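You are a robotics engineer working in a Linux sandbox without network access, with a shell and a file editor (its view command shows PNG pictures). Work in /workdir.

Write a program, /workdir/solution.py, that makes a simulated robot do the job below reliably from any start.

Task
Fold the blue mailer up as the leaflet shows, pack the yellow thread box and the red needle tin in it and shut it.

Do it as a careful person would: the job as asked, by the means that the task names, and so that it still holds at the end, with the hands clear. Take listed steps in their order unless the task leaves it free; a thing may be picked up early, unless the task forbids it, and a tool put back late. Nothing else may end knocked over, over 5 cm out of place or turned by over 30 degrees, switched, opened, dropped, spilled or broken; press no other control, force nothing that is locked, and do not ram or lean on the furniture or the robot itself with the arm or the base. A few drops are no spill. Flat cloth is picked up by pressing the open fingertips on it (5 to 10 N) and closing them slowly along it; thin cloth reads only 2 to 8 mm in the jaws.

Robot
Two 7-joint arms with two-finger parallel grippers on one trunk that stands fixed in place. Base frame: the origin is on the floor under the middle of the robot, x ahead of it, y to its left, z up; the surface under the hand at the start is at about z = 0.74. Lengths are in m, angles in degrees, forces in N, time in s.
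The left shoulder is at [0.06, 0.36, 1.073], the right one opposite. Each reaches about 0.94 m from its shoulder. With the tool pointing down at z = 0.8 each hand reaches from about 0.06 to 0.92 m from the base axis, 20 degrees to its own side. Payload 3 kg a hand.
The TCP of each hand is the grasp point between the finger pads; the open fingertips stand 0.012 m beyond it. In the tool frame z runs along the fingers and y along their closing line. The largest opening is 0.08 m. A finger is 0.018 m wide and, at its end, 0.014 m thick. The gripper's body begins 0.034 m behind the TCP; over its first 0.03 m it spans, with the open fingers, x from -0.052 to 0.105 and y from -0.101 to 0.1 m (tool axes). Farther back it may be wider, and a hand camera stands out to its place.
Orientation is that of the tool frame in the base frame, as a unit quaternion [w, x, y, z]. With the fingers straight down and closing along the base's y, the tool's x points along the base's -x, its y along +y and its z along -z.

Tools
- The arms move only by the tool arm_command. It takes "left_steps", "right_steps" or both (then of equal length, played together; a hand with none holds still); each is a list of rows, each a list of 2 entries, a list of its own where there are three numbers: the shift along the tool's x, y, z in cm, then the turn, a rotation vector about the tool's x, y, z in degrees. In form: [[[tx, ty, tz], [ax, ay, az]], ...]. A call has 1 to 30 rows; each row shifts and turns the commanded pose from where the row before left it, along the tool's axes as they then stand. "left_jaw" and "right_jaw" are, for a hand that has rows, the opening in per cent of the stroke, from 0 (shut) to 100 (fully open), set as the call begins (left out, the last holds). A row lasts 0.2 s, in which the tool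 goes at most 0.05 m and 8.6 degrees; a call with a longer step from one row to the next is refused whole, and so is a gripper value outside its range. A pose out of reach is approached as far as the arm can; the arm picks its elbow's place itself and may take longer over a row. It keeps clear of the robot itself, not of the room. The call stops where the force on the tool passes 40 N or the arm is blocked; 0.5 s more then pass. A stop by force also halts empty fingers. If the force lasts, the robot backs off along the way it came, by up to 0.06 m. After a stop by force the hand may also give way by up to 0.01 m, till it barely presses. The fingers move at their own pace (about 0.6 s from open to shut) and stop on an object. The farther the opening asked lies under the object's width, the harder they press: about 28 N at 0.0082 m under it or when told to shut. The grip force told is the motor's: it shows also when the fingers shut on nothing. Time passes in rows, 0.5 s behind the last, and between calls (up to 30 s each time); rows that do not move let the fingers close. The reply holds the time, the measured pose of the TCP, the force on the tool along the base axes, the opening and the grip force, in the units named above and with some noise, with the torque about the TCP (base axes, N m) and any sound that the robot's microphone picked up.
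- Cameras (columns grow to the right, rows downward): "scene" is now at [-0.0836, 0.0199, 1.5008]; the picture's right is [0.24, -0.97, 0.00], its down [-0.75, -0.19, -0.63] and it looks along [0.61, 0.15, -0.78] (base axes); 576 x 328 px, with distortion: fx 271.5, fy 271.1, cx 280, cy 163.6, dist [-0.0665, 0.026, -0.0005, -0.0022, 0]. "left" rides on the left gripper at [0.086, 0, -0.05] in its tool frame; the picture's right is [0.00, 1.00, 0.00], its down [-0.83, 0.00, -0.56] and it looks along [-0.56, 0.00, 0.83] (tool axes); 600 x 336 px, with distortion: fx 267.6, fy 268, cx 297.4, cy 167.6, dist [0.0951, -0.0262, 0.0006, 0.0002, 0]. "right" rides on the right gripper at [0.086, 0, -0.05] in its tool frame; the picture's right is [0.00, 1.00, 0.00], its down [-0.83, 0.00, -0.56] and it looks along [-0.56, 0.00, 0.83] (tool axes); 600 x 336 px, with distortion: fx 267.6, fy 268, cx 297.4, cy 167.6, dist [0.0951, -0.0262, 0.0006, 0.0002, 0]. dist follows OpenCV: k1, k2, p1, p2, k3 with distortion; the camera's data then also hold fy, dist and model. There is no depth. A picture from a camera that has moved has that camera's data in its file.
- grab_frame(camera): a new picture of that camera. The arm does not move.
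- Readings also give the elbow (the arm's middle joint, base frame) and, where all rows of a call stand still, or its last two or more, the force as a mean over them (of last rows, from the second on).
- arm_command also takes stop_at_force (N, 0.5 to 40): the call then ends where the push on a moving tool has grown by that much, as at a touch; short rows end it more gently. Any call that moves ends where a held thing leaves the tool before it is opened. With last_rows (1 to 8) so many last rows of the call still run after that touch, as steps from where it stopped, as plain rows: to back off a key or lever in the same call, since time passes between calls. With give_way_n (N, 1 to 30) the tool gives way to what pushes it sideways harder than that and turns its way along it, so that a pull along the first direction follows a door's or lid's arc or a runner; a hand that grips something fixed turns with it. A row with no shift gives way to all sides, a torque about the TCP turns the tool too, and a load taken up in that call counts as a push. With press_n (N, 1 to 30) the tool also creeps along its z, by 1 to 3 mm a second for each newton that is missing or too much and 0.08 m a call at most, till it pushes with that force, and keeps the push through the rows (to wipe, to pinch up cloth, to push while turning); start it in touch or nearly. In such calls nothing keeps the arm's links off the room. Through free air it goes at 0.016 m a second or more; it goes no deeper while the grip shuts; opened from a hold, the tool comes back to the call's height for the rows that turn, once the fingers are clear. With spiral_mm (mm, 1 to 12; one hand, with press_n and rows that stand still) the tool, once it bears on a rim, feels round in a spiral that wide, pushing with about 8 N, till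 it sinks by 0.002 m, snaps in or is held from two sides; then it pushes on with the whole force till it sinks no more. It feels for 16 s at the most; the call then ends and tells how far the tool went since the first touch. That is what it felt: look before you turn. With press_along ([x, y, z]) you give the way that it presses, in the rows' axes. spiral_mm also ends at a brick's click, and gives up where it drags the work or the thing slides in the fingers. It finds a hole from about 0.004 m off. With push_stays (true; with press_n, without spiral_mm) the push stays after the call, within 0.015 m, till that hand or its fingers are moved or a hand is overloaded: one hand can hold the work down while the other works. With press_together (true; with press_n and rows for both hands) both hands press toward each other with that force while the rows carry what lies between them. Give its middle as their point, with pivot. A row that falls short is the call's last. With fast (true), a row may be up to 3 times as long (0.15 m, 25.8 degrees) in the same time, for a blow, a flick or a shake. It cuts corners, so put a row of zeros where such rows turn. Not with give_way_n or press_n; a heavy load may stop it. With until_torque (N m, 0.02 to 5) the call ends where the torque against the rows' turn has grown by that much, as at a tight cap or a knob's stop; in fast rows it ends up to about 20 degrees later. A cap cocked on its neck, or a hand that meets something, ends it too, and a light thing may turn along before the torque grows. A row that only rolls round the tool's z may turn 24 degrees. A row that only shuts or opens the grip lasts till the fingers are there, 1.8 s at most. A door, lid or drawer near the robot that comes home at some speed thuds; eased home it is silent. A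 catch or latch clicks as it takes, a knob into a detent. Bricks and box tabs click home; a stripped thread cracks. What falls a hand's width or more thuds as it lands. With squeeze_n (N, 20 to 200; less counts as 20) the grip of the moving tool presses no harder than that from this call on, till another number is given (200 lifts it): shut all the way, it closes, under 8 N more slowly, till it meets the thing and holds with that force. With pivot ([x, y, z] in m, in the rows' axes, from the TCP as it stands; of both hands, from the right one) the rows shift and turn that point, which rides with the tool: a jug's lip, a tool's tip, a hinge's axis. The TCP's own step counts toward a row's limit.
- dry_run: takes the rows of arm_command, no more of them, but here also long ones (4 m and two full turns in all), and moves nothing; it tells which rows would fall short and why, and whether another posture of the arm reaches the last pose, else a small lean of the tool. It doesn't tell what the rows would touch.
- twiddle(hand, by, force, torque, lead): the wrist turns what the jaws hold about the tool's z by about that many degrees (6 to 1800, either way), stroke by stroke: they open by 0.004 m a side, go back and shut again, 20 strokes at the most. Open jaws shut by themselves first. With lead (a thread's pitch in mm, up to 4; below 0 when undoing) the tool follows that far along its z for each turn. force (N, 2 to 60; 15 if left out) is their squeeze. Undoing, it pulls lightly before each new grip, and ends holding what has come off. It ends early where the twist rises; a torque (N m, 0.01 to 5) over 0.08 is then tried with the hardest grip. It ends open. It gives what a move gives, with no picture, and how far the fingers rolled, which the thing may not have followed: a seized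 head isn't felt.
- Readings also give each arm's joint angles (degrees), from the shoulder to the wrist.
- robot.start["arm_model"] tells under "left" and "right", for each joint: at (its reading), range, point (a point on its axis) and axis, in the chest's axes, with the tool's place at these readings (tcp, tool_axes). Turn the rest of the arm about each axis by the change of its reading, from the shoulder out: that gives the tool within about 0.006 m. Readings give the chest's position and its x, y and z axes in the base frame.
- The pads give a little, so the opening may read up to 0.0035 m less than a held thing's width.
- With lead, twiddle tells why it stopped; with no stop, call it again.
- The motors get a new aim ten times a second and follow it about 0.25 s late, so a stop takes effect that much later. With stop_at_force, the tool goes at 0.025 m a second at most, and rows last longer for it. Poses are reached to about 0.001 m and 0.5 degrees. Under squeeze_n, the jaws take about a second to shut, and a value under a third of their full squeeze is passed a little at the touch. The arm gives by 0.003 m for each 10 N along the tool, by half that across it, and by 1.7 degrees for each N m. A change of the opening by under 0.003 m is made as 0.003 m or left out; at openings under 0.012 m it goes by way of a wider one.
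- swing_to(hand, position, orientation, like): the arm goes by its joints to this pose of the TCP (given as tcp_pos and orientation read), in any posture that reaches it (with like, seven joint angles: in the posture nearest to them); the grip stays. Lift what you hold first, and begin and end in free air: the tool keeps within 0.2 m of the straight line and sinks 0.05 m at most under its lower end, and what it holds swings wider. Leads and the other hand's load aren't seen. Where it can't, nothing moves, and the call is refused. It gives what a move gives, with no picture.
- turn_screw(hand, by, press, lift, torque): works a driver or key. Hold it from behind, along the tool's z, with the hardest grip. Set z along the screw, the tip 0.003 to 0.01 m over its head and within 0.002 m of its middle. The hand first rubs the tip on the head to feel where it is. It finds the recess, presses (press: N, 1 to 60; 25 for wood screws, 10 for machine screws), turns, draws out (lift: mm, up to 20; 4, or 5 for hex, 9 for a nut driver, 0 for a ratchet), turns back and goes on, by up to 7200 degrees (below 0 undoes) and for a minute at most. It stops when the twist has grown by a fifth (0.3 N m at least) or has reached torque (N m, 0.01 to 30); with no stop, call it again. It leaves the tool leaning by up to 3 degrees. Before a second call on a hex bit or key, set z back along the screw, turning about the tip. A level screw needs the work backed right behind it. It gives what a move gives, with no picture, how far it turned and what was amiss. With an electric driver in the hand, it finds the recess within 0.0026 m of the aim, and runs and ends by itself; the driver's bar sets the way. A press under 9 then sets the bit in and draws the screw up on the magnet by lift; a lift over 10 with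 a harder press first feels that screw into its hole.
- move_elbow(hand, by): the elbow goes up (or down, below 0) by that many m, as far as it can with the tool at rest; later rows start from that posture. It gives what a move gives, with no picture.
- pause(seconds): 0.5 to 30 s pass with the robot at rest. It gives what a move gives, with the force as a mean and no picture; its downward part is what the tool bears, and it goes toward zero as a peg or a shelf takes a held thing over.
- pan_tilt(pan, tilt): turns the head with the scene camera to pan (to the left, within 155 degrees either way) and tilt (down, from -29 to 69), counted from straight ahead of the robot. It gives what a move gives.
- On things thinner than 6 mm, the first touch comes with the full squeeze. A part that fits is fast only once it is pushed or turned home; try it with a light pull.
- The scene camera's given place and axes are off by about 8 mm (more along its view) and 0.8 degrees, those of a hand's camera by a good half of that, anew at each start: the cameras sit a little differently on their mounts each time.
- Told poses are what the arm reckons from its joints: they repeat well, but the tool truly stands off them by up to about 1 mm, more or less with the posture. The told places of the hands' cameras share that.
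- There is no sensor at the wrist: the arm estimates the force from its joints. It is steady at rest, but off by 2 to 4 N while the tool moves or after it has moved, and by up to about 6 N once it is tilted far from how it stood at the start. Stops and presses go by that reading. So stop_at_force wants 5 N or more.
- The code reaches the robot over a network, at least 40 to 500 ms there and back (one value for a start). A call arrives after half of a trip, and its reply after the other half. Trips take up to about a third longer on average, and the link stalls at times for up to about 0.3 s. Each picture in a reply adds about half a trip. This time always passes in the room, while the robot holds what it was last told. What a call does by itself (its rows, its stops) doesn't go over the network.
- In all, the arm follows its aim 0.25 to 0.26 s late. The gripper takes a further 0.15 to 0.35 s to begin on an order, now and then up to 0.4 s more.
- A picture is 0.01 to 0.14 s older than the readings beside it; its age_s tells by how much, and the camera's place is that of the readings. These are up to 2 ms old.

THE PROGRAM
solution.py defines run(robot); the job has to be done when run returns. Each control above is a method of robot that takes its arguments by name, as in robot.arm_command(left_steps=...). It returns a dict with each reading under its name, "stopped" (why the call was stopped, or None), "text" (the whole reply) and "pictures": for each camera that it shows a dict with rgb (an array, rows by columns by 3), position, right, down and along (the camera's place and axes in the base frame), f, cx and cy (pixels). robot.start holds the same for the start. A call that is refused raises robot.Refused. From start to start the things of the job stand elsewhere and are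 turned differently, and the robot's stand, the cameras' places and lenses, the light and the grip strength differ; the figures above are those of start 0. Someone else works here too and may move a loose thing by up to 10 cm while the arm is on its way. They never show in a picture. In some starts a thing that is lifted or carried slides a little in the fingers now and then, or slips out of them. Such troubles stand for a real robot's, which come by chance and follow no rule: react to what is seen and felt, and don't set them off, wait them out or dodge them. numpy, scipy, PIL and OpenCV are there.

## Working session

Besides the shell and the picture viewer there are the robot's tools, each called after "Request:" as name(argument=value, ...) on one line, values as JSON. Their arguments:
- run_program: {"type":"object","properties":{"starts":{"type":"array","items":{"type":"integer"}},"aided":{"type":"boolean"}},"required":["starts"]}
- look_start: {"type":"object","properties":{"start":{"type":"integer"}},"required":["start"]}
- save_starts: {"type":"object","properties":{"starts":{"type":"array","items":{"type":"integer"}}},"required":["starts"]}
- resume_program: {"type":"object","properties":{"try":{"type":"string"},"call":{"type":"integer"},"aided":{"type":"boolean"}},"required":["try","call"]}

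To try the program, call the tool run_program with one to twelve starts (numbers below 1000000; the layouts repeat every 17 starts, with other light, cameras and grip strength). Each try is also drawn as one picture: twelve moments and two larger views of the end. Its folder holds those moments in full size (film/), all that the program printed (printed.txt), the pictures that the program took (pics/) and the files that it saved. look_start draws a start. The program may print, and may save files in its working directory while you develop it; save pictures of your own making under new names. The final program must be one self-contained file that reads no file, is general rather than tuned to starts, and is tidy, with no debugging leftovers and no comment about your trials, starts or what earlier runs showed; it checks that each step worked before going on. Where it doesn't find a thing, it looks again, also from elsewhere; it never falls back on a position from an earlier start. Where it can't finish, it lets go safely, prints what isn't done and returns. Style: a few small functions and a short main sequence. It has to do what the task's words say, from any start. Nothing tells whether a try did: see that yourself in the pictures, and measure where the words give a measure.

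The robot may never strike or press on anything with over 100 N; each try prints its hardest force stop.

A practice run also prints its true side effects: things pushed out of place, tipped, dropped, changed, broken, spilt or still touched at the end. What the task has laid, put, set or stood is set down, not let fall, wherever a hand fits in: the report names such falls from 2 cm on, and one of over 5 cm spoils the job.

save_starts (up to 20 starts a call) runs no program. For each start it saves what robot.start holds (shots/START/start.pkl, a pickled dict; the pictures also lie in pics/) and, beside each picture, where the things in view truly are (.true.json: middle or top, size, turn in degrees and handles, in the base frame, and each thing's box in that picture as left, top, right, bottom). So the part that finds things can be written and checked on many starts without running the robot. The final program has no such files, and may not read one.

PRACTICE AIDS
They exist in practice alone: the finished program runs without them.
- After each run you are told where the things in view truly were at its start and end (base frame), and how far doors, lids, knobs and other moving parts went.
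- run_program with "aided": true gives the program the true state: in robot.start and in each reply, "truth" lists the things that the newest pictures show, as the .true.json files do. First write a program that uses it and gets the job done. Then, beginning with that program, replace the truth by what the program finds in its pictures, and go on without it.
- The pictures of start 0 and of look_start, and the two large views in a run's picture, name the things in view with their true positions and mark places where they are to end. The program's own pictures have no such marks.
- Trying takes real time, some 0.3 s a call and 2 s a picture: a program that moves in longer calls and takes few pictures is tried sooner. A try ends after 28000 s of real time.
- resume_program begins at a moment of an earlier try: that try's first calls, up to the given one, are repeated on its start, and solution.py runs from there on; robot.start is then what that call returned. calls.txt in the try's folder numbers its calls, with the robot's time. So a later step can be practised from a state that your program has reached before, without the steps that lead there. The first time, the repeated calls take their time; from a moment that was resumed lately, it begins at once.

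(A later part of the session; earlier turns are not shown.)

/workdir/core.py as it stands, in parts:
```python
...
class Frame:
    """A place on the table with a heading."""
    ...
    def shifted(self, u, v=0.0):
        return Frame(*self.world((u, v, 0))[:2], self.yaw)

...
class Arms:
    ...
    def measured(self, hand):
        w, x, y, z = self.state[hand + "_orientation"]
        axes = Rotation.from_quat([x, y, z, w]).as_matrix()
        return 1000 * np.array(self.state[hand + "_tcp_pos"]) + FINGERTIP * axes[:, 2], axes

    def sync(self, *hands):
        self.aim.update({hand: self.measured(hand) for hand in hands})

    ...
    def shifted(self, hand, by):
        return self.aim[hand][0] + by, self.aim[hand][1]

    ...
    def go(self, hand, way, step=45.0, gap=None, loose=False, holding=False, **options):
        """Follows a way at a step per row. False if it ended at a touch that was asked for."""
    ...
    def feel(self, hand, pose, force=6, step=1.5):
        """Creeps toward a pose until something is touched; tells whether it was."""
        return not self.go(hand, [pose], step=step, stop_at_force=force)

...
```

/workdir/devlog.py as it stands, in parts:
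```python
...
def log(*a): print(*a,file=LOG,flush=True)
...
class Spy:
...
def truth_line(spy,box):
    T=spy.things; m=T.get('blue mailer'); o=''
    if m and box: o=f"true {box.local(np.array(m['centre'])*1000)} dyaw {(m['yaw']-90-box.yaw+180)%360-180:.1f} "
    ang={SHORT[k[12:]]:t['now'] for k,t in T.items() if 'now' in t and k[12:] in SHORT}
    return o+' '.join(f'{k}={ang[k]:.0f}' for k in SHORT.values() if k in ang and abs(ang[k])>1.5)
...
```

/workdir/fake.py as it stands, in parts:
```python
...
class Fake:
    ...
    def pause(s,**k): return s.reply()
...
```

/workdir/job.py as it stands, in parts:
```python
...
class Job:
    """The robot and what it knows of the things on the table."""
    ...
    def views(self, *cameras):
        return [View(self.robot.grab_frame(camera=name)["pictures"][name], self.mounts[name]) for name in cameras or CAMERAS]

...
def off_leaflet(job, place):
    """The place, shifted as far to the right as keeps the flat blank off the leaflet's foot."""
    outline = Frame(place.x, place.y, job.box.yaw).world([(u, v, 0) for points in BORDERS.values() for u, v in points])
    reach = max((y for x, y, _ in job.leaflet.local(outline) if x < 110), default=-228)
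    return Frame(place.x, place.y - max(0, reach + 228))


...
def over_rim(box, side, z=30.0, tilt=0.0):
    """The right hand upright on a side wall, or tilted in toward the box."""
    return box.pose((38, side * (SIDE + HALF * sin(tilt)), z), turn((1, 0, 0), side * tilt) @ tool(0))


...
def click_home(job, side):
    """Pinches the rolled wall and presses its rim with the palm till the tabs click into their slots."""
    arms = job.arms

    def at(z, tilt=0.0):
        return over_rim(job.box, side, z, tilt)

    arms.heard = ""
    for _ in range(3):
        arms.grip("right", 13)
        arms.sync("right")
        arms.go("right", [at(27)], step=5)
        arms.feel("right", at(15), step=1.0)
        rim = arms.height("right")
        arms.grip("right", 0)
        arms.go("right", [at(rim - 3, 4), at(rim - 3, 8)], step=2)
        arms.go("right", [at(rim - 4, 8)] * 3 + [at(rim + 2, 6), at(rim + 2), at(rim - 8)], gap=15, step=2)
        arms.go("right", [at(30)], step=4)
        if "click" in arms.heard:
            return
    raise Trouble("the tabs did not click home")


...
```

Request:
resume_program(try="074_start12", call=145, aided=true)

```text
start 12: the program crashed; ended at 326 s after 35 calls; force stops 1, the hardest at 46 N; side effects: mend box front is still touched; picture: runs/075_start12/film.png
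truly, at the start (base frame, m): blue mailer middle [0.723, -0.212, 0.741], turned 73.0 degrees; yellow thread box middle [0.724, 0.288, 0.754], turned -68.0 degrees; blue mailer inside top [0.719, -0.211, 0.743], turned 73.0 degrees; red needle tin middle [0.643, 0.25, 0.753], turned -61.0 degrees; blue mailer left back ear middle [0.599, -0.301, 0.741], turned to 0.0 degrees (shut 90.0, open 0.0); blue mailer left lid wing middle [0.513, -0.262, 0.741], turned to 0.0 degrees (shut 90.0, open 0.0); mailer leaflet middle [0.444, 0.178, 0.873], turned 89.0 degrees; blue mailer back wall middle [0.634, -0.184, 0.741], turned to -0.0 degrees (shut 90.0, open 0.0); blue mailer left outer wall middle [0.684, -0.336, 0.741], turned to 0.0 degrees (shut 90.0, open 0.0); blue mailer lid middle [0.547, -0.157, 0.741], turned to -0.0 degrees (shut 90.0, open 0.0); blue mailer left wall top middle [0.673, -0.369, 0.741], turned to 0.0 degrees (shut 90.0, open 0.0); blue mailer left inner wall middle [0.663, -0.402, 0.741], turned to 0.0 degrees (shut 90.0, open 0.0); blue mailer tuck flap middle [0.463, -0.13, 0.741], turned to -0.0 degrees (shut 90.0, open 0.0); blue mailer left front ear middle [0.774, -0.356, 0.741], turned to -0.0 degrees (shut 90.0, open 0.0); blue mailer right back ear middle [0.672, -0.068, 0.741], turned to 0.0 degrees (shut 90.0, open 0.0); blue mailer front wall middle [0.811, -0.24, 0.741], turned to 0.0 degrees (shut 90.0, open 0.0)
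truly, at the end (base frame, m): blue mailer middle [0.737, -0.223, 0.741], turned -91.0 degrees; yellow thread box middle [0.724, 0.288, 0.754], turned -68.0 degrees; blue mailer inside top [0.741, -0.223, 0.743], turned -91.0 degrees; red needle tin middle [0.643, 0.25, 0.753], turned -61.0 degrees; blue mailer left front ear middle [0.704, -0.127, 0.772], turned to 89.5 degrees (shut 90.0, open 0.0); blue mailer left outer wall middle [0.738, -0.124, 0.773], turned to 89.6 degrees (shut 90.0, open 0.0); blue mailer front wall middle [0.675, -0.222, 0.773], turned to 89.2 degrees (shut 90.0, open 0.0); blue mailer back wall middle [0.799, -0.224, 0.773], turned to 88.1 degrees (shut 90.0, open 0.0); blue mailer lid middle [0.802, -0.224, 0.864], turned to 0.1 degrees (shut 90.0, open 0.0); blue mailer right front ear middle [0.669, -0.344, 0.772], turned to -7.1 degrees (shut 90.0, open 0.0); blue mailer right outer wall middle [0.734, -0.353, 0.742], turned to 0.3 degrees (shut 90.0, open 0.0); blue mailer right back ear middle [0.797, -0.346, 0.772], turned to 0.1 degrees (shut 90.0, open 0.0); blue mailer right lid wing middle [0.8, -0.334, 0.865], turned to 0.4 degrees (shut 90.0, open 0.0); blue mailer right wall top middle [0.734, -0.388, 0.742], turned to 0.4 degrees (shut 90.0, open 0.0); blue mailer right inner wall middle [0.733, -0.422, 0.743], turned to 0.3 degrees (shut 90.0, open 0.0); brush tray middle [0.465, -0.127, 0.576], turned 90.0 degrees
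truly, parts that move: blue mailer left back ear turns from 90 (shut) to 0 (open) degrees: 0 at the start, -0.2 to 151.7 on the way, 89.5 at the end; blue mailer left lid wing turns from 90 (shut) to 0 (open) degrees: 0 at the start, -0.1 to 0.1 on the way, -0.1 at the end; blue mailer back wall turns from 90 (shut) to 0 (open) degrees: -0 at the start, -0 to 137.4 on the way, 88.1 at the end; blue mailer left outer wall turns from 90 (shut) to 0 (open) degrees: 0 at the start, -2.3 to 90.4 on the way, 89.6 at the end; blue mailer lid turns from 90 (shut) to 0 (open) degrees: -0 at the start, -0.7 to 2.9 on the way, 0.1 at the end; blue mailer left wall top turns from 90 (shut) to 0 (open) degrees: 0 at the start, 0 to 96.4 on the way, 81 at the end; blue mailer left inner wall turns from 90 (shut) to 0 (open) degrees: 0 at the start, 0 to 110.8 on the way, 98.2 at the end; blue mailer tuck flap turns from 90 (shut) to 0 (open) degrees: -0 at the start, -0 to -0 on the way, 0 at the end
Traceback (most recent call last):
  File "solution.py", line 1235, in run
    arms.go('right',[at(21,t)]*4,gap=15,step=2,loose=True); tr(f'open {t}')
    ~~~~~~~^^^^^^^^^^^^^^^^^^^^^^^^^^^^^^^^^^^^^^^^^^^^^^^
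  File "solution.py", line 224, in go
    expect(not stopped and not short, stopped or f"the {hand} hand fell short")
    ~~~~~~^^^^^^^^^^^^^^^^^^^^^^^^^^^^^^^^^^^^^^^^^^^^^^^^^^^^^^^^^^^^^^^^^^^^^
  File "solution.py", line 34, in expect
    raise Trouble(complaint)
<run_path>.Trouble: stopped in row 1 (right hand): the force on the tool passed its limit at 46 N (the readings are from after the stop); the commanded pose is now the measured one
```

```bash
cd /workdir && cat runs/075_start12/log.txt | cut -c1-200
```

```text
start true [-8.3 -1.1  1. ] dyaw 0.1 F=88 B=88 fe-=90 fe+=-7 be-=90 O-=90 T-=81 I-=98
  3  299s R 36.4,-95.7,21.1 f5,4,14 g14.8  
press 14 true [-8.3 -1.1  2. ] dyaw 0.1 F=88 B=88 fe-=90 fe+=-7 O-=90
  6  300s R 37.9,-95.6,26.5 f-1,2,1 g14.8  
released true [-8.3 -1.1  1. ] dyaw 0.1 F=88 B=88 fe-=90 fe+=-7 O-=90
  9  304s R 36.6,-95.8,20.1 f6,2,20 g14.8  
press 10 true [-9.3 -1.1  2. ] dyaw 0.1 F=88 B=88 fe-=90 fe+=-7 O-=90
 12  305s R 37.8,-95.0,26.1 f0,3,-0 g14.8  
released true [-8.3 -1.1  1. ] dyaw 0.1 F=88 B=88 fe-=90 fe+=-7 O-=90
 15  309s R 36.4,-97.1,19.9 f7,5,26 g14.8  
press 7 true [-9.3 -2.1  3. ] dyaw 0.1 F=88 B=88 fe-=90 fe+=-7 O-=90
 18  311s R 37.8,-95.5,26.8 f1,3,-2 g14.8  
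released true [-9.3 -2.1  1. ] dyaw 0.1 F=88 B=88 fe-=90 fe+=-7 O-=90
 21  313s R 37.9,-95.6,27.0 f1,3,-2 g9.6  
 22  316s R 36.8,-96.3,26.3 f0,2,11 g10.7  
roll 8 true [-10.3  -0.1   2. ] dyaw 0.1 F=88 B=88 fe-=90 fe+=-7 O-=90
 25  318s R 37.0,-96.0,26.2 f-1,3,1 g15.4  
open 8 true [-10.3  -0.1   1. ] dyaw 0.1 F=88 B=88 fe-=90 fe+=-7 O-=90
 28  320s R 37.5,-94.4,26.5 f-2,2,1 g15.4  
released true [-10.3  -0.1   1. ] dyaw 0.1 F=88 B=88 fe-=90 fe+=-7 O-=90
 31  322s R 37.5,-94.3,26.6 f-2,2,1 g9.6  
 32  325s R 35.0,-94.6,32.2 f0,2,17 g10.4  
roll 14 true [-11.3   0.9   5. ] dyaw -0.9 F=88 B=88 fe-=90 fe+=-7 O-=90 O+=2
 35  326s R 35.6,-94.0,29.3 f-3,3,0 g20.0  STOP row 1 (right hand): passed its limit at 46 N 
```

```bash
cd /workdir && cat > exp1.py <<'E'

def run(robot):
    spy=Spy(robot); SPY[0]=spy; job=Job(spy); arms=job.arms
    tip,axes=arms.measured('right'); yaw=np.degrees(np.arctan2(axes[1,0],axes[0,0]))
    f=Frame(tip[0],tip[1],yaw).shifted(-38,95); job.box=f
    def tr(tag):
        spy.things={}; job.views('scene','right'); log(tag,truth_line(spy,job.box))
    def at(z,tilt=0,w=0,u=0): 
        p,a=over_rim(job.box,-1,z,tilt); return p+job.box.axes@(u,-w,0),a
    def up(tag):
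        arms.sync('right'); arms.go('right',[at(30)],step=4,loose=True); arms.go('right',[at(110)],gap=30); tr(tag); arms.go('right',[at(27)],step=15,gap=18)
    up('start')
    arms.go('right',[at(8)]*4,step=2,loose=True); tr('press 8'); up('released')
    arms.go('right',[at(4)]*4,step=2,loose=True); tr('press 4'); spy.pause(seconds=15); tr('held'); up('released')
    arms.go('right',[at(23,-5),at(8,-5)]+[at(8,-5)]*3,step=2,loose=True); tr('press 8 tilt -5'); up('released')
    arms.go('right',[at(23,5),at(8,5)]+[at(8,5)]*3,step=2,loose=True); tr('press 8 tilt 5'); up('released')
    arms.go('right',[at(26,0,0,-20),at(8,0,0,-20)]+[at(8,0,0,-20)]*3,step=2,loose=True); tr('press 8 u18'); up('released')
E
cat core.py eyes.py job.py devlog.py exp1.py > solution.py
```

```text
(no output)
```

Request:
resume_program(try="074_start12", call=145, aided=true)

```text
start 12: the program crashed; ended at 308 s after 13 calls; force stops 1, the hardest at 40 N; side effects: mend box left roll is still touched; picture: runs/076_start12/film.png
truly, at the start (base frame, m): blue mailer middle [0.723, -0.212, 0.741], turned 73.0 degrees; yellow thread box middle [0.724, 0.288, 0.754], turned -68.0 degrees; blue mailer inside top [0.719, -0.211, 0.743], turned 73.0 degrees; red needle tin middle [0.643, 0.25, 0.753], turned -61.0 degrees; blue mailer left back ear middle [0.599, -0.301, 0.741], turned to 0.0 degrees (shut 90.0, open 0.0); blue mailer left lid wing middle [0.513, -0.262, 0.741], turned to 0.0 degrees (shut 90.0, open 0.0); mailer leaflet middle [0.444, 0.178, 0.873], turned 89.0 degrees; blue mailer back wall middle [0.634, -0.184, 0.741], turned to -0.0 degrees (shut 90.0, open 0.0); blue mailer left outer wall middle [0.684, -0.336, 0.741], turned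 to 0.0 degrees (shut 90.0, open 0.0); blue mailer lid middle [0.547, -0.157, 0.741], turned to -0.0 degrees (shut 90.0, open 0.0); blue mailer left wall top middle [0.673, -0.369, 0.741], turned to 0.0 degrees (shut 90.0, open 0.0); blue mailer left inner wall middle [0.663, -0.402, 0.741], turned to 0.0 degrees (shut 90.0, open 0.0); blue mailer tuck flap middle [0.463, -0.13, 0.741], turned to -0.0 degrees (shut 90.0, open 0.0); blue mailer left front ear middle [0.774, -0.356, 0.741], turned to -0.0 degrees (shut 90.0, open 0.0); blue mailer right back ear middle [0.672, -0.068, 0.741], turned to 0.0 degrees (shut 90.0, open 0.0); blue mailer front wall middle [0.811, -0.24, 0.741], turned to 0.0 degrees (shut 90.0, open 0.0)
truly, at the end (base frame, m): blue mailer middle [0.735, -0.223, 0.741], turned -90.0 degrees; yellow thread box middle [0.724, 0.288, 0.754], turned -68.0 degrees; red needle tin middle [0.643, 0.25, 0.753], turned -61.0 degrees; blue mailer left front ear middle [0.699, -0.128, 0.773], turned to 89.5 degrees (shut 90.0, open 0.0); blue mailer left outer wall middle [0.734, -0.124, 0.773], turned to 89.5 degrees (shut 90.0, open 0.0); blue mailer left wall top middle [0.734, -0.127, 0.805], turned to 90.1 degrees (shut 90.0, open 0.0); blue mailer front wall middle [0.672, -0.223, 0.773], turned to 88.0 degrees (shut 90.0, open 0.0); blue mailer back wall middle [0.797, -0.222, 0.773], turned to 87.8 degrees (shut 90.0, open 0.0); blue mailer left lid wing middle [0.8, -0.112, 0.865], turned to -0.1 degrees (shut 90.0, open 0.0); blue mailer lid middle [0.801, -0.222, 0.864], turned to 0.3 degrees (shut 90.0, open 0.0); blue mailer right outer wall middle [0.735, -0.353, 0.742], turned to 0.0 degrees (shut 90.0, open 0.0); blue mailer right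 back ear middle [0.798, -0.345, 0.772], turned to 0.1 degrees (shut 90.0, open 0.0); blue mailer right lid wing middle [0.801, -0.333, 0.865], turned to 0.4 degrees (shut 90.0, open 0.0); blue mailer right inner wall middle [0.735, -0.422, 0.742], turned to 0.3 degrees (shut 90.0, open 0.0); brush tray middle [0.465, -0.127, 0.576], turned 90.0 degrees; posting tray middle [0.684, 0.269, 0.746], turned -65.0 degrees
truly, parts that move: blue mailer left back ear turns from 90 (shut) to 0 (open) degrees: 0 at the start, 0 to 0 on the way, 0 at the end; blue mailer left lid wing turns from 90 (shut) to 0 (open) degrees: 0 at the start, -0.1 to 0 on the way, -0.1 at the end; blue mailer back wall turns from 90 (shut) to 0 (open) degrees: -0 at the start, -0 to 87.8 on the way, 87.8 at the end; blue mailer left outer wall turns from 90 (shut) to 0 (open) degrees: 0 at the start, 0 to 89.6 on the way, 89.5 at the end; blue mailer lid turns from 90 (shut) to 0 (open) degrees: -0 at the start, -0 to 0.3 on the way, 0.3 at the end; blue mailer left wall top turns from 90 (shut) to 0 (open) degrees: 0 at the start, 0 to 91 on the way, 90.1 at the end; blue mailer left inner wall turns from 90 (shut) to 0 (open) degrees: 0 at the start, 0 to 98.2 on the way, 89.2 at the end; blue mailer tuck flap turns from 90 (shut) to 0 (open) degrees: -0 at the start, -0 to -0 on the way, -0 at the end
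Traceback (most recent call last):
  File "solution.py", line 1231, in run
    arms.go('right',[at(8)]*4,step=2,loose=True); tr('press 8'); up('released')
                                                                 ~~^^^^^^^^^^^^
  File "solution.py", line 1229, in up
    arms.sync('right'); arms.go('right',[at(30)],step=4,loose=True); arms.go('right',[at(110)],gap=30); tr(tag); arms.go('right',[at(27)],step=15,gap=18)
                                                                                                                 ~~~~~~~^^^^^^^^^^^^^^^^^^^^^^^^^^^^^^^^^
  File "solution.py", line 224, in go
    expect(not stopped and not short, stopped or f"the {hand} hand fell short")
    ~~~~~~^^^^^^^^^^^^^^^^^^^^^^^^^^^^^^^^^^^^^^^^^^^^^^^^^^^^^^^^^^^^^^^^^^^^^
  File "solution.py", line 34, in expect
    raise Trouble(complaint)
<run_path>.Trouble: stopped in row 6 (right hand): the force on the tool passed its limit at 40 N (the readings are from after the stop); the commanded pose is now the measured one
```

```bash
cd /workdir && cat runs/076_start12/log.txt | cut -c1-200
```

```text
  1  297s R 37.9,-95.1,30.6 f-2,2,2 g14.8  
  2  298s R 37.9,-94.9,110.3 f-1,2,1 g29.9  
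start true [-8.3 -1.1  1. ] dyaw 0.1 F=88 B=88 fe-=90 fe+=-7 O-=90 T-=81 I-=98
  5  300s R 37.5,-95.5,27.3 f-0,2,2 g17.7  
  6  303s R 36.5,-96.5,19.9 f6,4,22 g17.7  
press 8 true [-8.3 -1.1  2. ] dyaw 0.1 F=88 B=88 fe-=90 fe+=-7 O-=90 T-=91 I-=89
  9  304s R 38.9,-93.6,20.2 f-3,2,3 g17.7  
 10  306s R 38.5,-93.3,98.6 f0,2,-0 g29.9  
released true [-8.3 -0.1  1. ] dyaw 0.1 F=88 B=88 fe-=90 fe+=-7 O-=90 T-=90 I-=89
 13  308s R 39.1,-92.8,20.3 f-0,3,1 g17.7  STOP row 6 (right hand): passed its limit at 40 N 
```

```bash
cd /workdir && python - <<'E'
s=open('job.py').read()
old='''at(rim - 8)], gap=15, step=2)
'''
new='''at(rim - 8)], gap=15, step=2)
        arms.feel("right", at(rim - 17), force=9)
'''
assert old in s
open('job.py','w').write(s.replace(old,new))
E
cat core.py eyes.py job.py > solution.py && python check.py 0 4 12 2>&1 | tail -20; cat core.py eyes.py job.py devlog.py > solution.py
```

```text
raise_walls/take_front_wall hands=10(s0,n1)[149,-370,56] [321,-407,43]
raise_walls  Rj4=35(s12,n1)[411,-444,44]
overfold_front hands=14(s0,n1)[230,-175,12] [265,-330,57]
roll_wall1/curl_flap Rleaf=19(s4,n1)[222,-236,87]
time 563.7999999999997
```

Request:
run_program(starts=[102,105,106,107,108,109,112,114,117,118], aided=true)

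```text
start 102: the program ran to its end; ended at 643 s after 317 calls; force stops 0; side effects: none; picture: runs/077_start102/film.png
truly, at the start (base frame, m): blue mailer middle [0.584, -0.115, 0.741], turned 123.0 degrees; yellow thread box middle [0.546, 0.38, 0.754], turned 68.0 degrees; blue mailer inside top [0.581, -0.117, 0.743], turned 123.0 degrees; red needle tin middle [0.631, 0.351, 0.753], turned 75.0 degrees; mailer leaflet middle [0.344, 0.28, 0.873], turned 90.0 degrees; posting tray middle [0.588, 0.365, 0.746], turned 71.0 degrees; blue mailer back wall middle [0.506, -0.167, 0.741], turned to -0.0 degrees (shut 90.0, open 0.0); blue mailer left back ear middle [0.575, -0.268, 0.741], turned to 0.0 degrees (shut 90.0, open 0.0); blue mailer left outer wall middle [0.656, -0.224, 0.741], turned to 0.0 degrees (shut 90.0, open 0.0); blue mailer lid middle [0.43, -0.217, 0.741], turned to -0.0 degrees (shut 90.0, open 0.0); blue mailer left wall top middle [0.675, -0.253, 0.741], turned to 0.0 degrees (shut 90.0, open 0.0); blue mailer left lid wing middle [0.49, -0.309, 0.741], turned to 0.0 degrees (shut 90.0, open 0.0); blue mailer front wall middle [0.661, -0.064, 0.741], turned to 0.0 degrees (shut 90.0, open 0.0); blue mailer right back ear middle [0.44, -0.064, 0.741], turned to 0.0 degrees (shut 90.0, open 0.0); blue mailer left inner wall middle [0.694, -0.281, 0.741], turned to 0.0 degrees (shut 90.0, open 0.0); blue mailer left front ear middle [0.728, -0.167, 0.741], turned to -0.0 degrees (shut 90.0, open 0.0)
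truly, at the end (base frame, m): blue mailer right wall top middle [0.718, -0.113, 0.805], turned to 89.0 degrees (shut 90.0, open 0.0); blue mailer right lid wing middle [0.711, -0.112, 0.779], turned to 89.1 degrees (shut 90.0, open 0.0); blue mailer right outer wall middle [0.722, -0.113, 0.773], turned to 89.6 degrees (shut 90.0, open 0.0); blue mailer right inner wall middle [0.715, -0.113, 0.774], turned to 90.4 degrees (shut 90.0, open 0.0); blue mailer lid middle [0.623, -0.11, 0.802], turned to 91.5 degrees (shut 90.0, open 0.0); blue mailer front wall middle [0.622, -0.173, 0.773], turned to 89.4 degrees (shut 90.0, open 0.0); blue mailer tuck flap middle [0.622, -0.169, 0.772], turned to 88.1 degrees (shut 90.0, open 0.0); blue mailer back wall middle [0.625, -0.05, 0.773], turned to 90.7 degrees (shut 90.0, open 0.0); blue mailer left wall top middle [0.528, -0.108, 0.805], turned to 87.1 degrees (shut 90.0, open 0.0); blue mailer left inner wall middle [0.532, -0.108, 0.774], turned to 92.3 degrees (shut 90.0, open 0.0); blue mailer left outer wall middle [0.525, -0.108, 0.773], turned to 89.6 degrees (shut 90.0, open 0.0); posting tray middle [0.588, 0.365, 0.746], turned 71.0 degrees; mailer leaflet middle [0.344, 0.28, 0.873], turned 90.0 degrees
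truly, parts that move: blue mailer back wall turns from 90 (shut) to 0 (open) degrees: -0 at the start, -0 to 137.7 on the way, 90.7 at the end; blue mailer left back ear turns from 90 (shut) to 0 (open) degrees: 0 at the start, -0.3 to 155.1 on the way, 89.5 at the end; blue mailer left outer wall turns from 90 (shut) to 0 (open) degrees: 0 at the start, -2.6 to 90.4 on the way, 89.6 at the end; blue mailer lid turns from 90 (shut) to 0 (open) degrees: -0 at the start, -3.8 to 91.5 on the way, 91.5 at the end; blue mailer left wall top turns from 90 (shut) to 0 (open) degrees: 0 at the start, 0 to 94.5 on the way, 87.1 at the end; blue mailer left lid wing turns from 90 (shut) to 0 (open) degrees: 0 at the start, 0 to 157.5 on the way, 89.1 at the end; blue mailer front wall turns from 90 (shut) to 0 (open) degrees: 0 at the start, -18.7 to 145.2 on the way, 89.4 at the end; blue mailer right back ear turns from 90 (shut) to 0 (open) degrees: 0 at the start, -1.4 to 134.1 on the way, 89.5 at the end
The mailer is folded, packed and shut.

start 105: the program ran to its end; ended at 725 s after 318 calls; force stops 0; side effects: none; picture: runs/077_start105/film.png
truly, at the start (base frame, m): blue mailer middle [0.666, -0.219, 0.741], turned 86.0 degrees; yellow thread box middle [0.617, 0.304, 0.754], turned 0.0 degrees; blue mailer inside top [0.662, -0.218, 0.743], turned 86.0 degrees; red needle tin middle [0.621, 0.214, 0.753], turned 7.0 degrees; blue mailer left outer wall middle [0.657, -0.348, 0.741], turned to 0.0 degrees (shut 90.0, open 0.0); posting tray middle [0.619, 0.259, 0.746], turned 3.0 degrees; blue mailer left back ear middle [0.566, -0.334, 0.741], turned to 0.0 degrees (shut 90.0, open 0.0); blue mailer back wall middle [0.573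, -0.212, 0.741], turned to -0.0 degrees (shut 90.0, open 0.0); blue mailer left wall top middle [0.655, -0.383, 0.741], turned to 0.0 degrees (shut 90.0, open 0.0); mailer leaflet middle [0.383, 0.193, 0.873], turned 90.0 degrees; blue mailer left front ear middle [0.749, -0.347, 0.741], turned to -0.0 degrees (shut 90.0, open 0.0); blue mailer left inner wall middle [0.652, -0.417, 0.741], turned to 0.0 degrees (shut 90.0, open 0.0); blue mailer front wall middle [0.759, -0.225, 0.741], turned to 0.0 degrees (shut 90.0, open 0.0); blue mailer left lid wing middle [0.474, -0.316, 0.741], turned to 0.0 degrees (shut 90.0, open 0.0); blue mailer lid middle [0.482, -0.206, 0.741], turned to -0.0 degrees (shut 90.0, open 0.0); blue mailer right outer wall middle [0.675, -0.089, 0.741], turned to 0.0 degrees (shut 90.0, open 0.0)
truly, at the end (base frame, m): blue mailer right wall top middle [0.76, -0.116, 0.805], turned to 89.2 degrees (shut 90.0, open 0.0); blue mailer right lid wing middle [0.751, -0.116, 0.779], turned to 90.6 degrees (shut 90.0, open 0.0); blue mailer right outer wall middle [0.763, -0.117, 0.773], turned to 89.6 degrees (shut 90.0, open 0.0); blue mailer right inner wall middle [0.756, -0.116, 0.774], turned to 90.1 degrees (shut 90.0, open 0.0); blue mailer lid middle [0.664, -0.114, 0.802], turned to 91.4 degrees (shut 90.0, open 0.0); blue mailer front wall middle [0.663, -0.176, 0.773], turned to 89.4 degrees (shut 90.0, open 0.0); blue mailer tuck flap middle [0.663, -0.173, 0.772], turned to 88.1 degrees (shut 90.0, open 0.0); blue mailer back wall middle [0.666, -0.053, 0.773], turned to 90.8 degrees (shut 90.0, open 0.0); blue mailer left wall top middle [0.569, -0.112, 0.805], turned to 88.7 degrees (shut 90.0, open 0.0); blue mailer left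 inner wall middle [0.573, -0.112, 0.774], turned to 90.6 degrees (shut 90.0, open 0.0); blue mailer left outer wall middle [0.566, -0.112, 0.773], turned to 89.6 degrees (shut 90.0, open 0.0); posting tray middle [0.619, 0.259, 0.746], turned 3.0 degrees; mailer leaflet middle [0.383, 0.193, 0.873], turned 90.0 degrees
truly, parts that move: blue mailer left outer wall turns from 90 (shut) to 0 (open) degrees: 0 at the start, -2.5 to 90.4 on the way, 89.6 at the end; blue mailer left back ear turns from 90 (shut) to 0 (open) degrees: 0 at the start, -0.2 to 149.9 on the way, 89.5 at the end; blue mailer back wall turns from 90 (shut) to 0 (open) degrees: -0 at the start, -0 to 137.5 on the way, 90.8 at the end; blue mailer left wall top turns from 90 (shut) to 0 (open) degrees: 0 at the start, 0 to 97.7 on the way, 88.7 at the end; blue mailer left front ear turns from 90 (shut) to 0 (open) degrees: -0 at the start, -19.1 to 145 on the way, 89.5 at the end; blue mailer left inner wall turns from 90 (shut) to 0 (open) degrees: 0 at the start, 0 to 110.2 on the way, 90.6 at the end; blue mailer front wall turns from 90 (shut) to 0 (open) degrees: 0 at the start, -18.1 to 144.7 on the way, 89.4 at the end; blue mailer left lid wing turns from 90 (shut) to 0 (open) degrees: 0 at the start, -0.2 to 154.4 on the way, 89.1 at the end
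The mailer is folded, packed and shut.

start 106: the program ran to its end; ended at 635 s after 319 calls; force stops 0; side effects: none; picture: runs/077_start106/film.png
truly, at the start (base frame, m): blue mailer middle [0.637, -0.314, 0.741], turned 69.0 degrees; yellow thread box middle [0.665, 0.167, 0.754], turned -112.0 degrees; blue mailer inside top [0.633, -0.313, 0.743], turned 69.0 degrees; red needle tin middle [0.579, 0.197, 0.753], turned -105.0 degrees; blue mailer left lid wing middle [0.424, -0.349, 0.741], turned to 0.0 degrees (shut 90.0, open 0.0); blue mailer left back ear middle [0.507, -0.394, 0.741], turned to 0.0 degrees (shut 90.0, open 0.0); blue mailer lid middle [0.465, -0.247, 0.741], turned to -0.0 degrees (shut 90.0, open 0.0); blue mailer back wall middle [0.55, -0.28, 0.741], turned to -0.0 degrees (shut 90.0, open 0.0); blue mailer tuck flap middle [0.384, -0.214, 0.741], turned to -0.0 degrees (shut 90.0, open 0.0); blue mailer left outer wall middle [0.589, -0.435, 0.741], turned to 0.0 degrees (shut 90.0, open 0.0); blue mailer left wall top middle [0.577, -0.468, 0.741], turned to 0.0 degrees (shut 90.0, open 0.0); blue mailer left inner wall middle [0.564, -0.499, 0.741], turned to 0.0 degrees (shut 90.0, open 0.0); posting tray middle [0.622, 0.182, 0.746], turned -109.0 degrees; blue mailer right lid wing middle [0.505, -0.143, 0.741], turned to 0.0 degrees (shut 90.0, open 0.0); blue mailer right back ear middle [0.597, -0.167, 0.741], turned to 0.0 degrees (shut 90.0, open 0.0); blue mailer left front ear middle [0.678, -0.462, 0.741], turned to -0.0 degrees (shut 90.0, open 0.0)
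truly, at the end (base frame, m): blue mailer right wall top middle [0.744, -0.167, 0.805], turned to 89.5 degrees (shut 90.0, open 0.0); blue mailer right front ear middle [0.744, -0.201, 0.772], turned to 89.5 degrees (shut 90.0, open 0.0); blue mailer right lid wing middle [0.737, -0.166, 0.779], turned to 89.1 degrees (shut 90.0, open 0.0); blue mailer right outer wall middle [0.748, -0.167, 0.773], turned to 89.6 degrees (shut 90.0, open 0.0); blue mailer right inner wall middle [0.741, -0.167, 0.774], turned to 89.9 degrees (shut 90.0, open 0.0); blue mailer lid middle [0.649, -0.164, 0.802], turned to 91.5 degrees (shut 90.0, open 0.0); blue mailer front wall middle [0.648, -0.226, 0.773], turned to 89.4 degrees (shut 90.0, open 0.0); blue mailer tuck flap middle [0.648, -0.223, 0.772], turned to 88.1 degrees (shut 90.0, open 0.0); blue mailer back wall middle [0.651, -0.103, 0.773], turned to 90.7 degrees (shut 90.0, open 0.0); blue mailer left wall top middle [0.554, -0.162, 0.805], turned to 87.0 degrees (shut 90.0, open 0.0); blue mailer left inner wall middle [0.558, -0.162, 0.774], turned to 92.3 degrees (shut 90.0, open 0.0); blue mailer left outer wall middle [0.551, -0.162, 0.773], turned to 89.6 degrees (shut 90.0, open 0.0); posting tray middle [0.622, 0.182, 0.746], turned -109.0 degrees; mailer leaflet middle [0.372, 0.085, 0.873], turned 90.0 degrees
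truly, parts that move: blue mailer left lid wing turns from 90 (shut) to 0 (open) degrees: 0 at the start, 0 to 156.3 on the way, 89.1 at the end; blue mailer left back ear turns from 90 (shut) to 0 (open) degrees: 0 at the start, -0.3 to 155.6 on the way, 89.6 at the end; blue mailer lid turns from 90 (shut) to 0 (open) degrees: -0 at the start, -3.3 to 91.5 on the way, 91.5 at the end; blue mailer back wall turns from 90 (shut) to 0 (open) degrees: -0 at the start, -0 to 137.7 on the way, 90.7 at the end; blue mailer tuck flap turns from 90 (shut) to 0 (open) degrees: -0 at the start, -0 to 122.4 on the way, 88.1 at the end; blue mailer left outer wall turns from 90 (shut) to 0 (open) degrees: 0 at the start, -2.6 to 90.4 on the way, 89.6 at the end; blue mailer left wall top turns from 90 (shut) to 0 (open) degrees: 0 at the start, 0 to 95.9 on the way, 87 at the end; blue mailer left inner wall turns from 90 (shut) to 0 (open) degrees: 0 at the start, 0 to 110.3 on the way, 92.3 at the end
The mailer is folded, packed and shut.

start 107: the program ran to its end; ended at 875 s after 411 calls; force stops 0; side effects: none; picture: runs/077_start107/film.png
truly, at the start (base frame, m): blue mailer middle [0.69, -0.123, 0.741], turned 72.0 degrees; yellow thread box middle [0.657, 0.392, 0.754], turned -53.0 degrees; blue mailer inside top [0.686, -0.121, 0.743], turned 72.0 degrees; red needle tin middle [0.588, 0.334, 0.753], turned -46.0 degrees; blue mailer left lid wing middle [0.48, -0.171, 0.741], turned to 0.0 degrees (shut 90.0, open 0.0); blue mailer left back ear middle [0.565, -0.211, 0.741], turned to 0.0 degrees (shut 90.0, open 0.0); blue mailer lid middle [0.515, -0.066, 0.741], turned to -0.0 degrees (shut 90.0, open 0.0); blue mailer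 back wall middle [0.602, -0.094, 0.741], turned to -0.0 degrees (shut 90.0, open 0.0); mailer leaflet middle [0.373, 0.285, 0.873], turned 92.0 degrees; blue mailer tuck flap middle [0.431, -0.039, 0.741], turned to -0.0 degrees (shut 90.0, open 0.0); blue mailer left outer wall middle [0.65, -0.246, 0.741], turned to 0.0 degrees (shut 90.0, open 0.0); blue mailer left wall top middle [0.639, -0.28, 0.741], turned to 0.0 degrees (shut 90.0, open 0.0); blue mailer right lid wing middle [0.548, 0.039, 0.741], turned to 0.0 degrees (shut 90.0, open 0.0); blue mailer left inner wall middle [0.629, -0.312, 0.741], turned to 0.0 degrees (shut 90.0, open 0.0); blue mailer right back ear middle [0.641, 0.022, 0.741], turned to 0.0 degrees (shut 90.0, open 0.0); posting tray middle [0.623, 0.363, 0.746], turned -50.0 degrees
truly, at the end (base frame, m): blue mailer right wall top middle [0.749, -0.115, 0.805], turned to 90.4 degrees (shut 90.0, open 0.0); blue mailer right lid wing middle [0.742, -0.114, 0.779], turned to 89.1 degrees (shut 90.0, open 0.0); blue mailer right outer wall middle [0.753, -0.115, 0.773], turned to 89.6 degrees (shut 90.0, open 0.0); blue mailer right inner wall middle [0.746, -0.115, 0.773], turned to 88.9 degrees (shut 90.0, open 0.0); blue mailer lid middle [0.654, -0.111, 0.802], turned to 91.5 degrees (shut 90.0, open 0.0); blue mailer front wall middle [0.652, -0.174, 0.773], turned to 89.4 degrees (shut 90.0, open 0.0); blue mailer tuck flap middle [0.652, -0.17, 0.772], turned to 88.1 degrees (shut 90.0, open 0.0); blue mailer back wall middle [0.656, -0.051, 0.773], turned to 90.7 degrees (shut 90.0, open 0.0); blue mailer left wall top middle [0.559, -0.109, 0.805], turned to 83.9 degrees (shut 90.0, open 0.0); blue mailer left inner wall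 middle [0.563, -0.109, 0.774], turned to 95.5 degrees (shut 90.0, open 0.0); blue mailer left outer wall middle [0.556, -0.109, 0.773], turned to 89.6 degrees (shut 90.0, open 0.0); posting tray middle [0.623, 0.363, 0.746], turned -50.0 degrees; mailer leaflet middle [0.373, 0.285, 0.873], turned 92.0 degrees
truly, parts that move: blue mailer left lid wing turns from 90 (shut) to 0 (open) degrees: 0 at the start, -0.2 to 155.2 on the way, 89.1 at the end; blue mailer left back ear turns from 90 (shut) to 0 (open) degrees: 0 at the start, -0.3 to 150.5 on the way, 89.6 at the end; blue mailer lid turns from 90 (shut) to 0 (open) degrees: -0 at the start, -3.6 to 91.5 on the way, 91.5 at the end; blue mailer back wall turns from 90 (shut) to 0 (open) degrees: -0 at the start, -0 to 137.6 on the way, 90.7 at the end; blue mailer tuck flap turns from 90 (shut) to 0 (open) degrees: -0 at the start, -0 to 121.3 on the way, 88.1 at the end; blue mailer left outer wall turns from 90 (shut) to 0 (open) degrees: 0 at the start, -2.5 to 90.4 on the way, 89.6 at the end; blue mailer left wall top turns from 90 (shut) to 0 (open) degrees: 0 at the start, 0 to 97.8 on the way, 83.9 at the end; blue mailer right lid wing turns from 90 (shut) to 0 (open) degrees: 0 at the start, 0 to 155.1 on the way, 89.1 at the end
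raise_walls: the back wall does not stand.
raise_walls: the mailer can't be made out.
The mailer is folded, packed and shut.

start 108: the program ran to its end; ended at 641 s after 282 calls; force stops 0; side effects: none; picture: runs/077_start108/film.png
truly, at the start (base frame, m): blue mailer middle [0.63, -0.211, 0.741], turned 91.0 degrees; yellow thread box middle [0.549, 0.314, 0.754], turned 0.0 degrees; blue mailer inside top [0.626, -0.211, 0.743], turned 91.0 degrees; red needle tin middle [0.554, 0.225, 0.753], turned 7.0 degrees; blue mailer left outer wall middle [0.632, -0.34, 0.741], turned to 0.0 degrees (shut 90.0, open 0.0); blue mailer left back ear middle [0.54, -0.334, 0.741], turned to 0.0 degrees (shut 90.0, open 0.0); blue mailer left wall top middle [0.633, -0.375, 0.741], turned to 0.0 degrees (shut 90.0, open 0.0); blue mailer back wall middle [0.537, -0.212, 0.741], turned to -0.0 degrees (shut 90.0, open 0.0); blue mailer left inner wall middle [0.633, -0.41, 0.741], turned to 0.0 degrees (shut 90.0, open 0.0); blue mailer left front ear middle [0.724, -0.331, 0.741], turned to -0.0 degrees (shut 90.0, open 0.0); blue mailer left lid wing middle [0.446, -0.324, 0.741], turned to 0.0 degrees (shut 90.0, open 0.0); blue mailer front wall middle [0.723, -0.209, 0.741], turned to 0.0 degrees (shut 90.0, open 0.0); blue mailer lid middle [0.446, -0.213, 0.741], turned to -0.0 degrees (shut 90.0, open 0.0); mailer leaflet middle [0.322, 0.185, 0.873], turned 90.0 degrees; blue mailer right back ear middle [0.537, -0.09, 0.741], turned to 0.0 degrees (shut 90.0, open 0.0); posting tray middle [0.552, 0.269, 0.746], turned 3.0 degrees
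truly, at the end (base frame, m): blue mailer middle [0.632, 0.0, 0.741], turned -90.0 degrees; yellow thread box middle [0.549, 0.314, 0.754], turned 0.0 degrees; blue mailer inside top [0.636, 0.0, 0.743], turned -90.0 degrees; red needle tin middle [0.554, 0.225, 0.753], turned 7.0 degrees; blue mailer right lid wing middle [0.695, -0.111, 0.865], turned to 0.2 degrees (shut 90.0, open 0.0); posting tray middle [0.552, 0.269, 0.746], turned 3.0 degrees; blue mailer tuck flap middle [0.696, -0.001, 0.952], turned to 0.0 degrees (shut 90.0, open 0.0); blue mailer left lid wing middle [0.696, 0.11, 0.865], turned to -0.0 degrees (shut 90.0, open 0.0); blue mailer right wall top middle [0.632, -0.096, 0.805], turned to 89.6 degrees (shut 90.0, open 0.0); blue mailer left wall top middle [0.633, 0.095, 0.805], turned to 89.2 degrees (shut 90.0, open 0.0); mailer leaflet middle [0.322, 0.185, 0.873], turned 90.0 degrees; blue mailer lid middle [0.695, -0.001, 0.864], turned to 0.0 degrees (shut 90.0, open 0.0); blue mailer left front ear middle [0.598, 0.095, 0.772], turned to 89.5 degrees (shut 90.0, open 0.0); blue mailer left inner wall middle [0.633, 0.091, 0.774], turned to 90.2 degrees (shut 90.0, open 0.0); blue mailer right outer wall middle [0.632, -0.099, 0.773], turned to 89.6 degrees (shut 90.0, open 0.0); blue mailer right inner wall middle [0.632, -0.092, 0.774], turned to 89.8 degrees (shut 90.0, open 0.0)
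truly, parts that move: blue mailer left outer wall turns from 90 (shut) to 0 (open) degrees: 0 at the start, -2.6 to 90.4 on the way, 89.6 at the end; blue mailer left back ear turns from 90 (shut) to 0 (open) degrees: 0 at the start, -0.3 to 155.2 on the way, 89.5 at the end; blue mailer left wall top turns from 90 (shut) to 0 (open) degrees: 0 at the start, 0 to 96.9 on the way, 89.2 at the end; blue mailer back wall turns from 90 (shut) to 0 (open) degrees: -0 at the start, -0 to 137.7 on the way, 89.4 at the end; blue mailer left inner wall turns from 90 (shut) to 0 (open) degrees: 0 at the start, 0 to 110.4 on the way, 90.2 at the end; blue mailer left front ear turns from 90 (shut) to 0 (open) degrees: -0 at the start, -21.7 to 144.7 on the way, 89.5 at the end; blue mailer left lid wing turns from 90 (shut) to 0 (open) degrees: 0 at the start, 0 to 0.1 on the way, -0 at the end; blue mailer front wall turns from 90 (shut) to 0 (open) degrees: 0 at the start, -18.9 to 145.7 on the way, 89.4 at the end
pack: something is in the left hand's way.
pack: something is in the left hand's way.
pack: something is in the left hand's way.
pack: something is in the left hand's way.
Not done: packing the thread box, packing the needle tin, folding in the first wing, folding in the second wing, turning the box, creasing the tuck, shutting the lid

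start 109: the program ran to its end; ended at 676 s after 331 calls; force stops 0; side effects: none; picture: runs/077_start109/film.png
truly, at the start (base frame, m): blue mailer middle [0.628, -0.319, 0.741], turned 103.0 degrees; yellow thread box middle [0.629, 0.098, 0.754], turned -96.0 degrees; blue mailer inside top [0.624, -0.32, 0.743], turned 103.0 degrees; red needle tin middle [0.539, 0.103, 0.753], turned -89.0 degrees; blue mailer back wall middle [0.537, -0.341, 0.741], turned to -0.0 degrees (shut 90.0, open 0.0); blue mailer lid middle [0.449, -0.362, 0.741], turned to -0.0 degrees (shut 90.0, open 0.0); posting tray middle [0.584, 0.101, 0.746], turned -93.0 degrees; blue mailer right back ear middle [0.511, -0.221, 0.741], turned to 0.0 degrees (shut 90.0, open 0.0); blue mailer right lid wing middle [0.422, -0.255, 0.741], turned to 0.0 degrees (shut 90.0, open 0.0); blue mailer left back ear middle [0.567, -0.459, 0.741], turned to 0.0 degrees (shut 90.0, open 0.0); blue mailer left lid wing middle [0.473, -0.47, 0.741], turned to 0.0 degrees (shut 90.0, open 0.0); blue mailer right outer wall middle [0.598, -0.193, 0.741], turned to 0.0 degrees (shut 90.0, open 0.0); blue mailer tuck flap middle [0.363, -0.382, 0.741], turned to -0.0 degrees (shut 90.0, open 0.0); blue mailer left outer wall middle [0.658, -0.446, 0.741], turned to 0.0 degrees (shut 90.0, open 0.0); blue mailer right wall top middle [0.59, -0.159, 0.741], turned to 0.0 degrees (shut 90.0, open 0.0); blue mailer front wall middle [0.718, -0.298, 0.741], turned to 0.0 degrees (shut 90.0, open 0.0)
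truly, at the end (base frame, m): blue mailer right wall top middle [0.7, -0.171, 0.805], turned to 89.0 degrees (shut 90.0, open 0.0); blue mailer right lid wing middle [0.692, -0.17, 0.779], turned to 89.6 degrees (shut 90.0, open 0.0); blue mailer right outer wall middle [0.704, -0.171, 0.773], turned to 89.6 degrees (shut 90.0, open 0.0); blue mailer right inner wall middle [0.697, -0.171, 0.774], turned to 90.3 degrees (shut 90.0, open 0.0); blue mailer lid middle [0.605, -0.169, 0.802], turned to 91.3 degrees (shut 90.0, open 0.0); blue mailer front wall middle [0.605, -0.232, 0.773], turned to 89.4 degrees (shut 90.0, open 0.0); blue mailer tuck flap middle [0.605, -0.229, 0.772], turned to 88.3 degrees (shut 90.0, open 0.0); blue mailer back wall middle [0.606, -0.109, 0.773], turned to 90.9 degrees (shut 90.0, open 0.0); blue mailer left wall top middle [0.51, -0.169, 0.805], turned to 82.7 degrees (shut 90.0, open 0.0); blue mailer left inner wall middle [0.514, -0.169, 0.774], turned to 96.6 degrees (shut 90.0, open 0.0); blue mailer left outer wall middle [0.507, -0.169, 0.773], turned to 89.6 degrees (shut 90.0, open 0.0); posting tray middle [0.584, 0.101, 0.746], turned -93.0 degrees; mailer leaflet middle [0.322, 0.085, 0.873], turned 90.0 degrees
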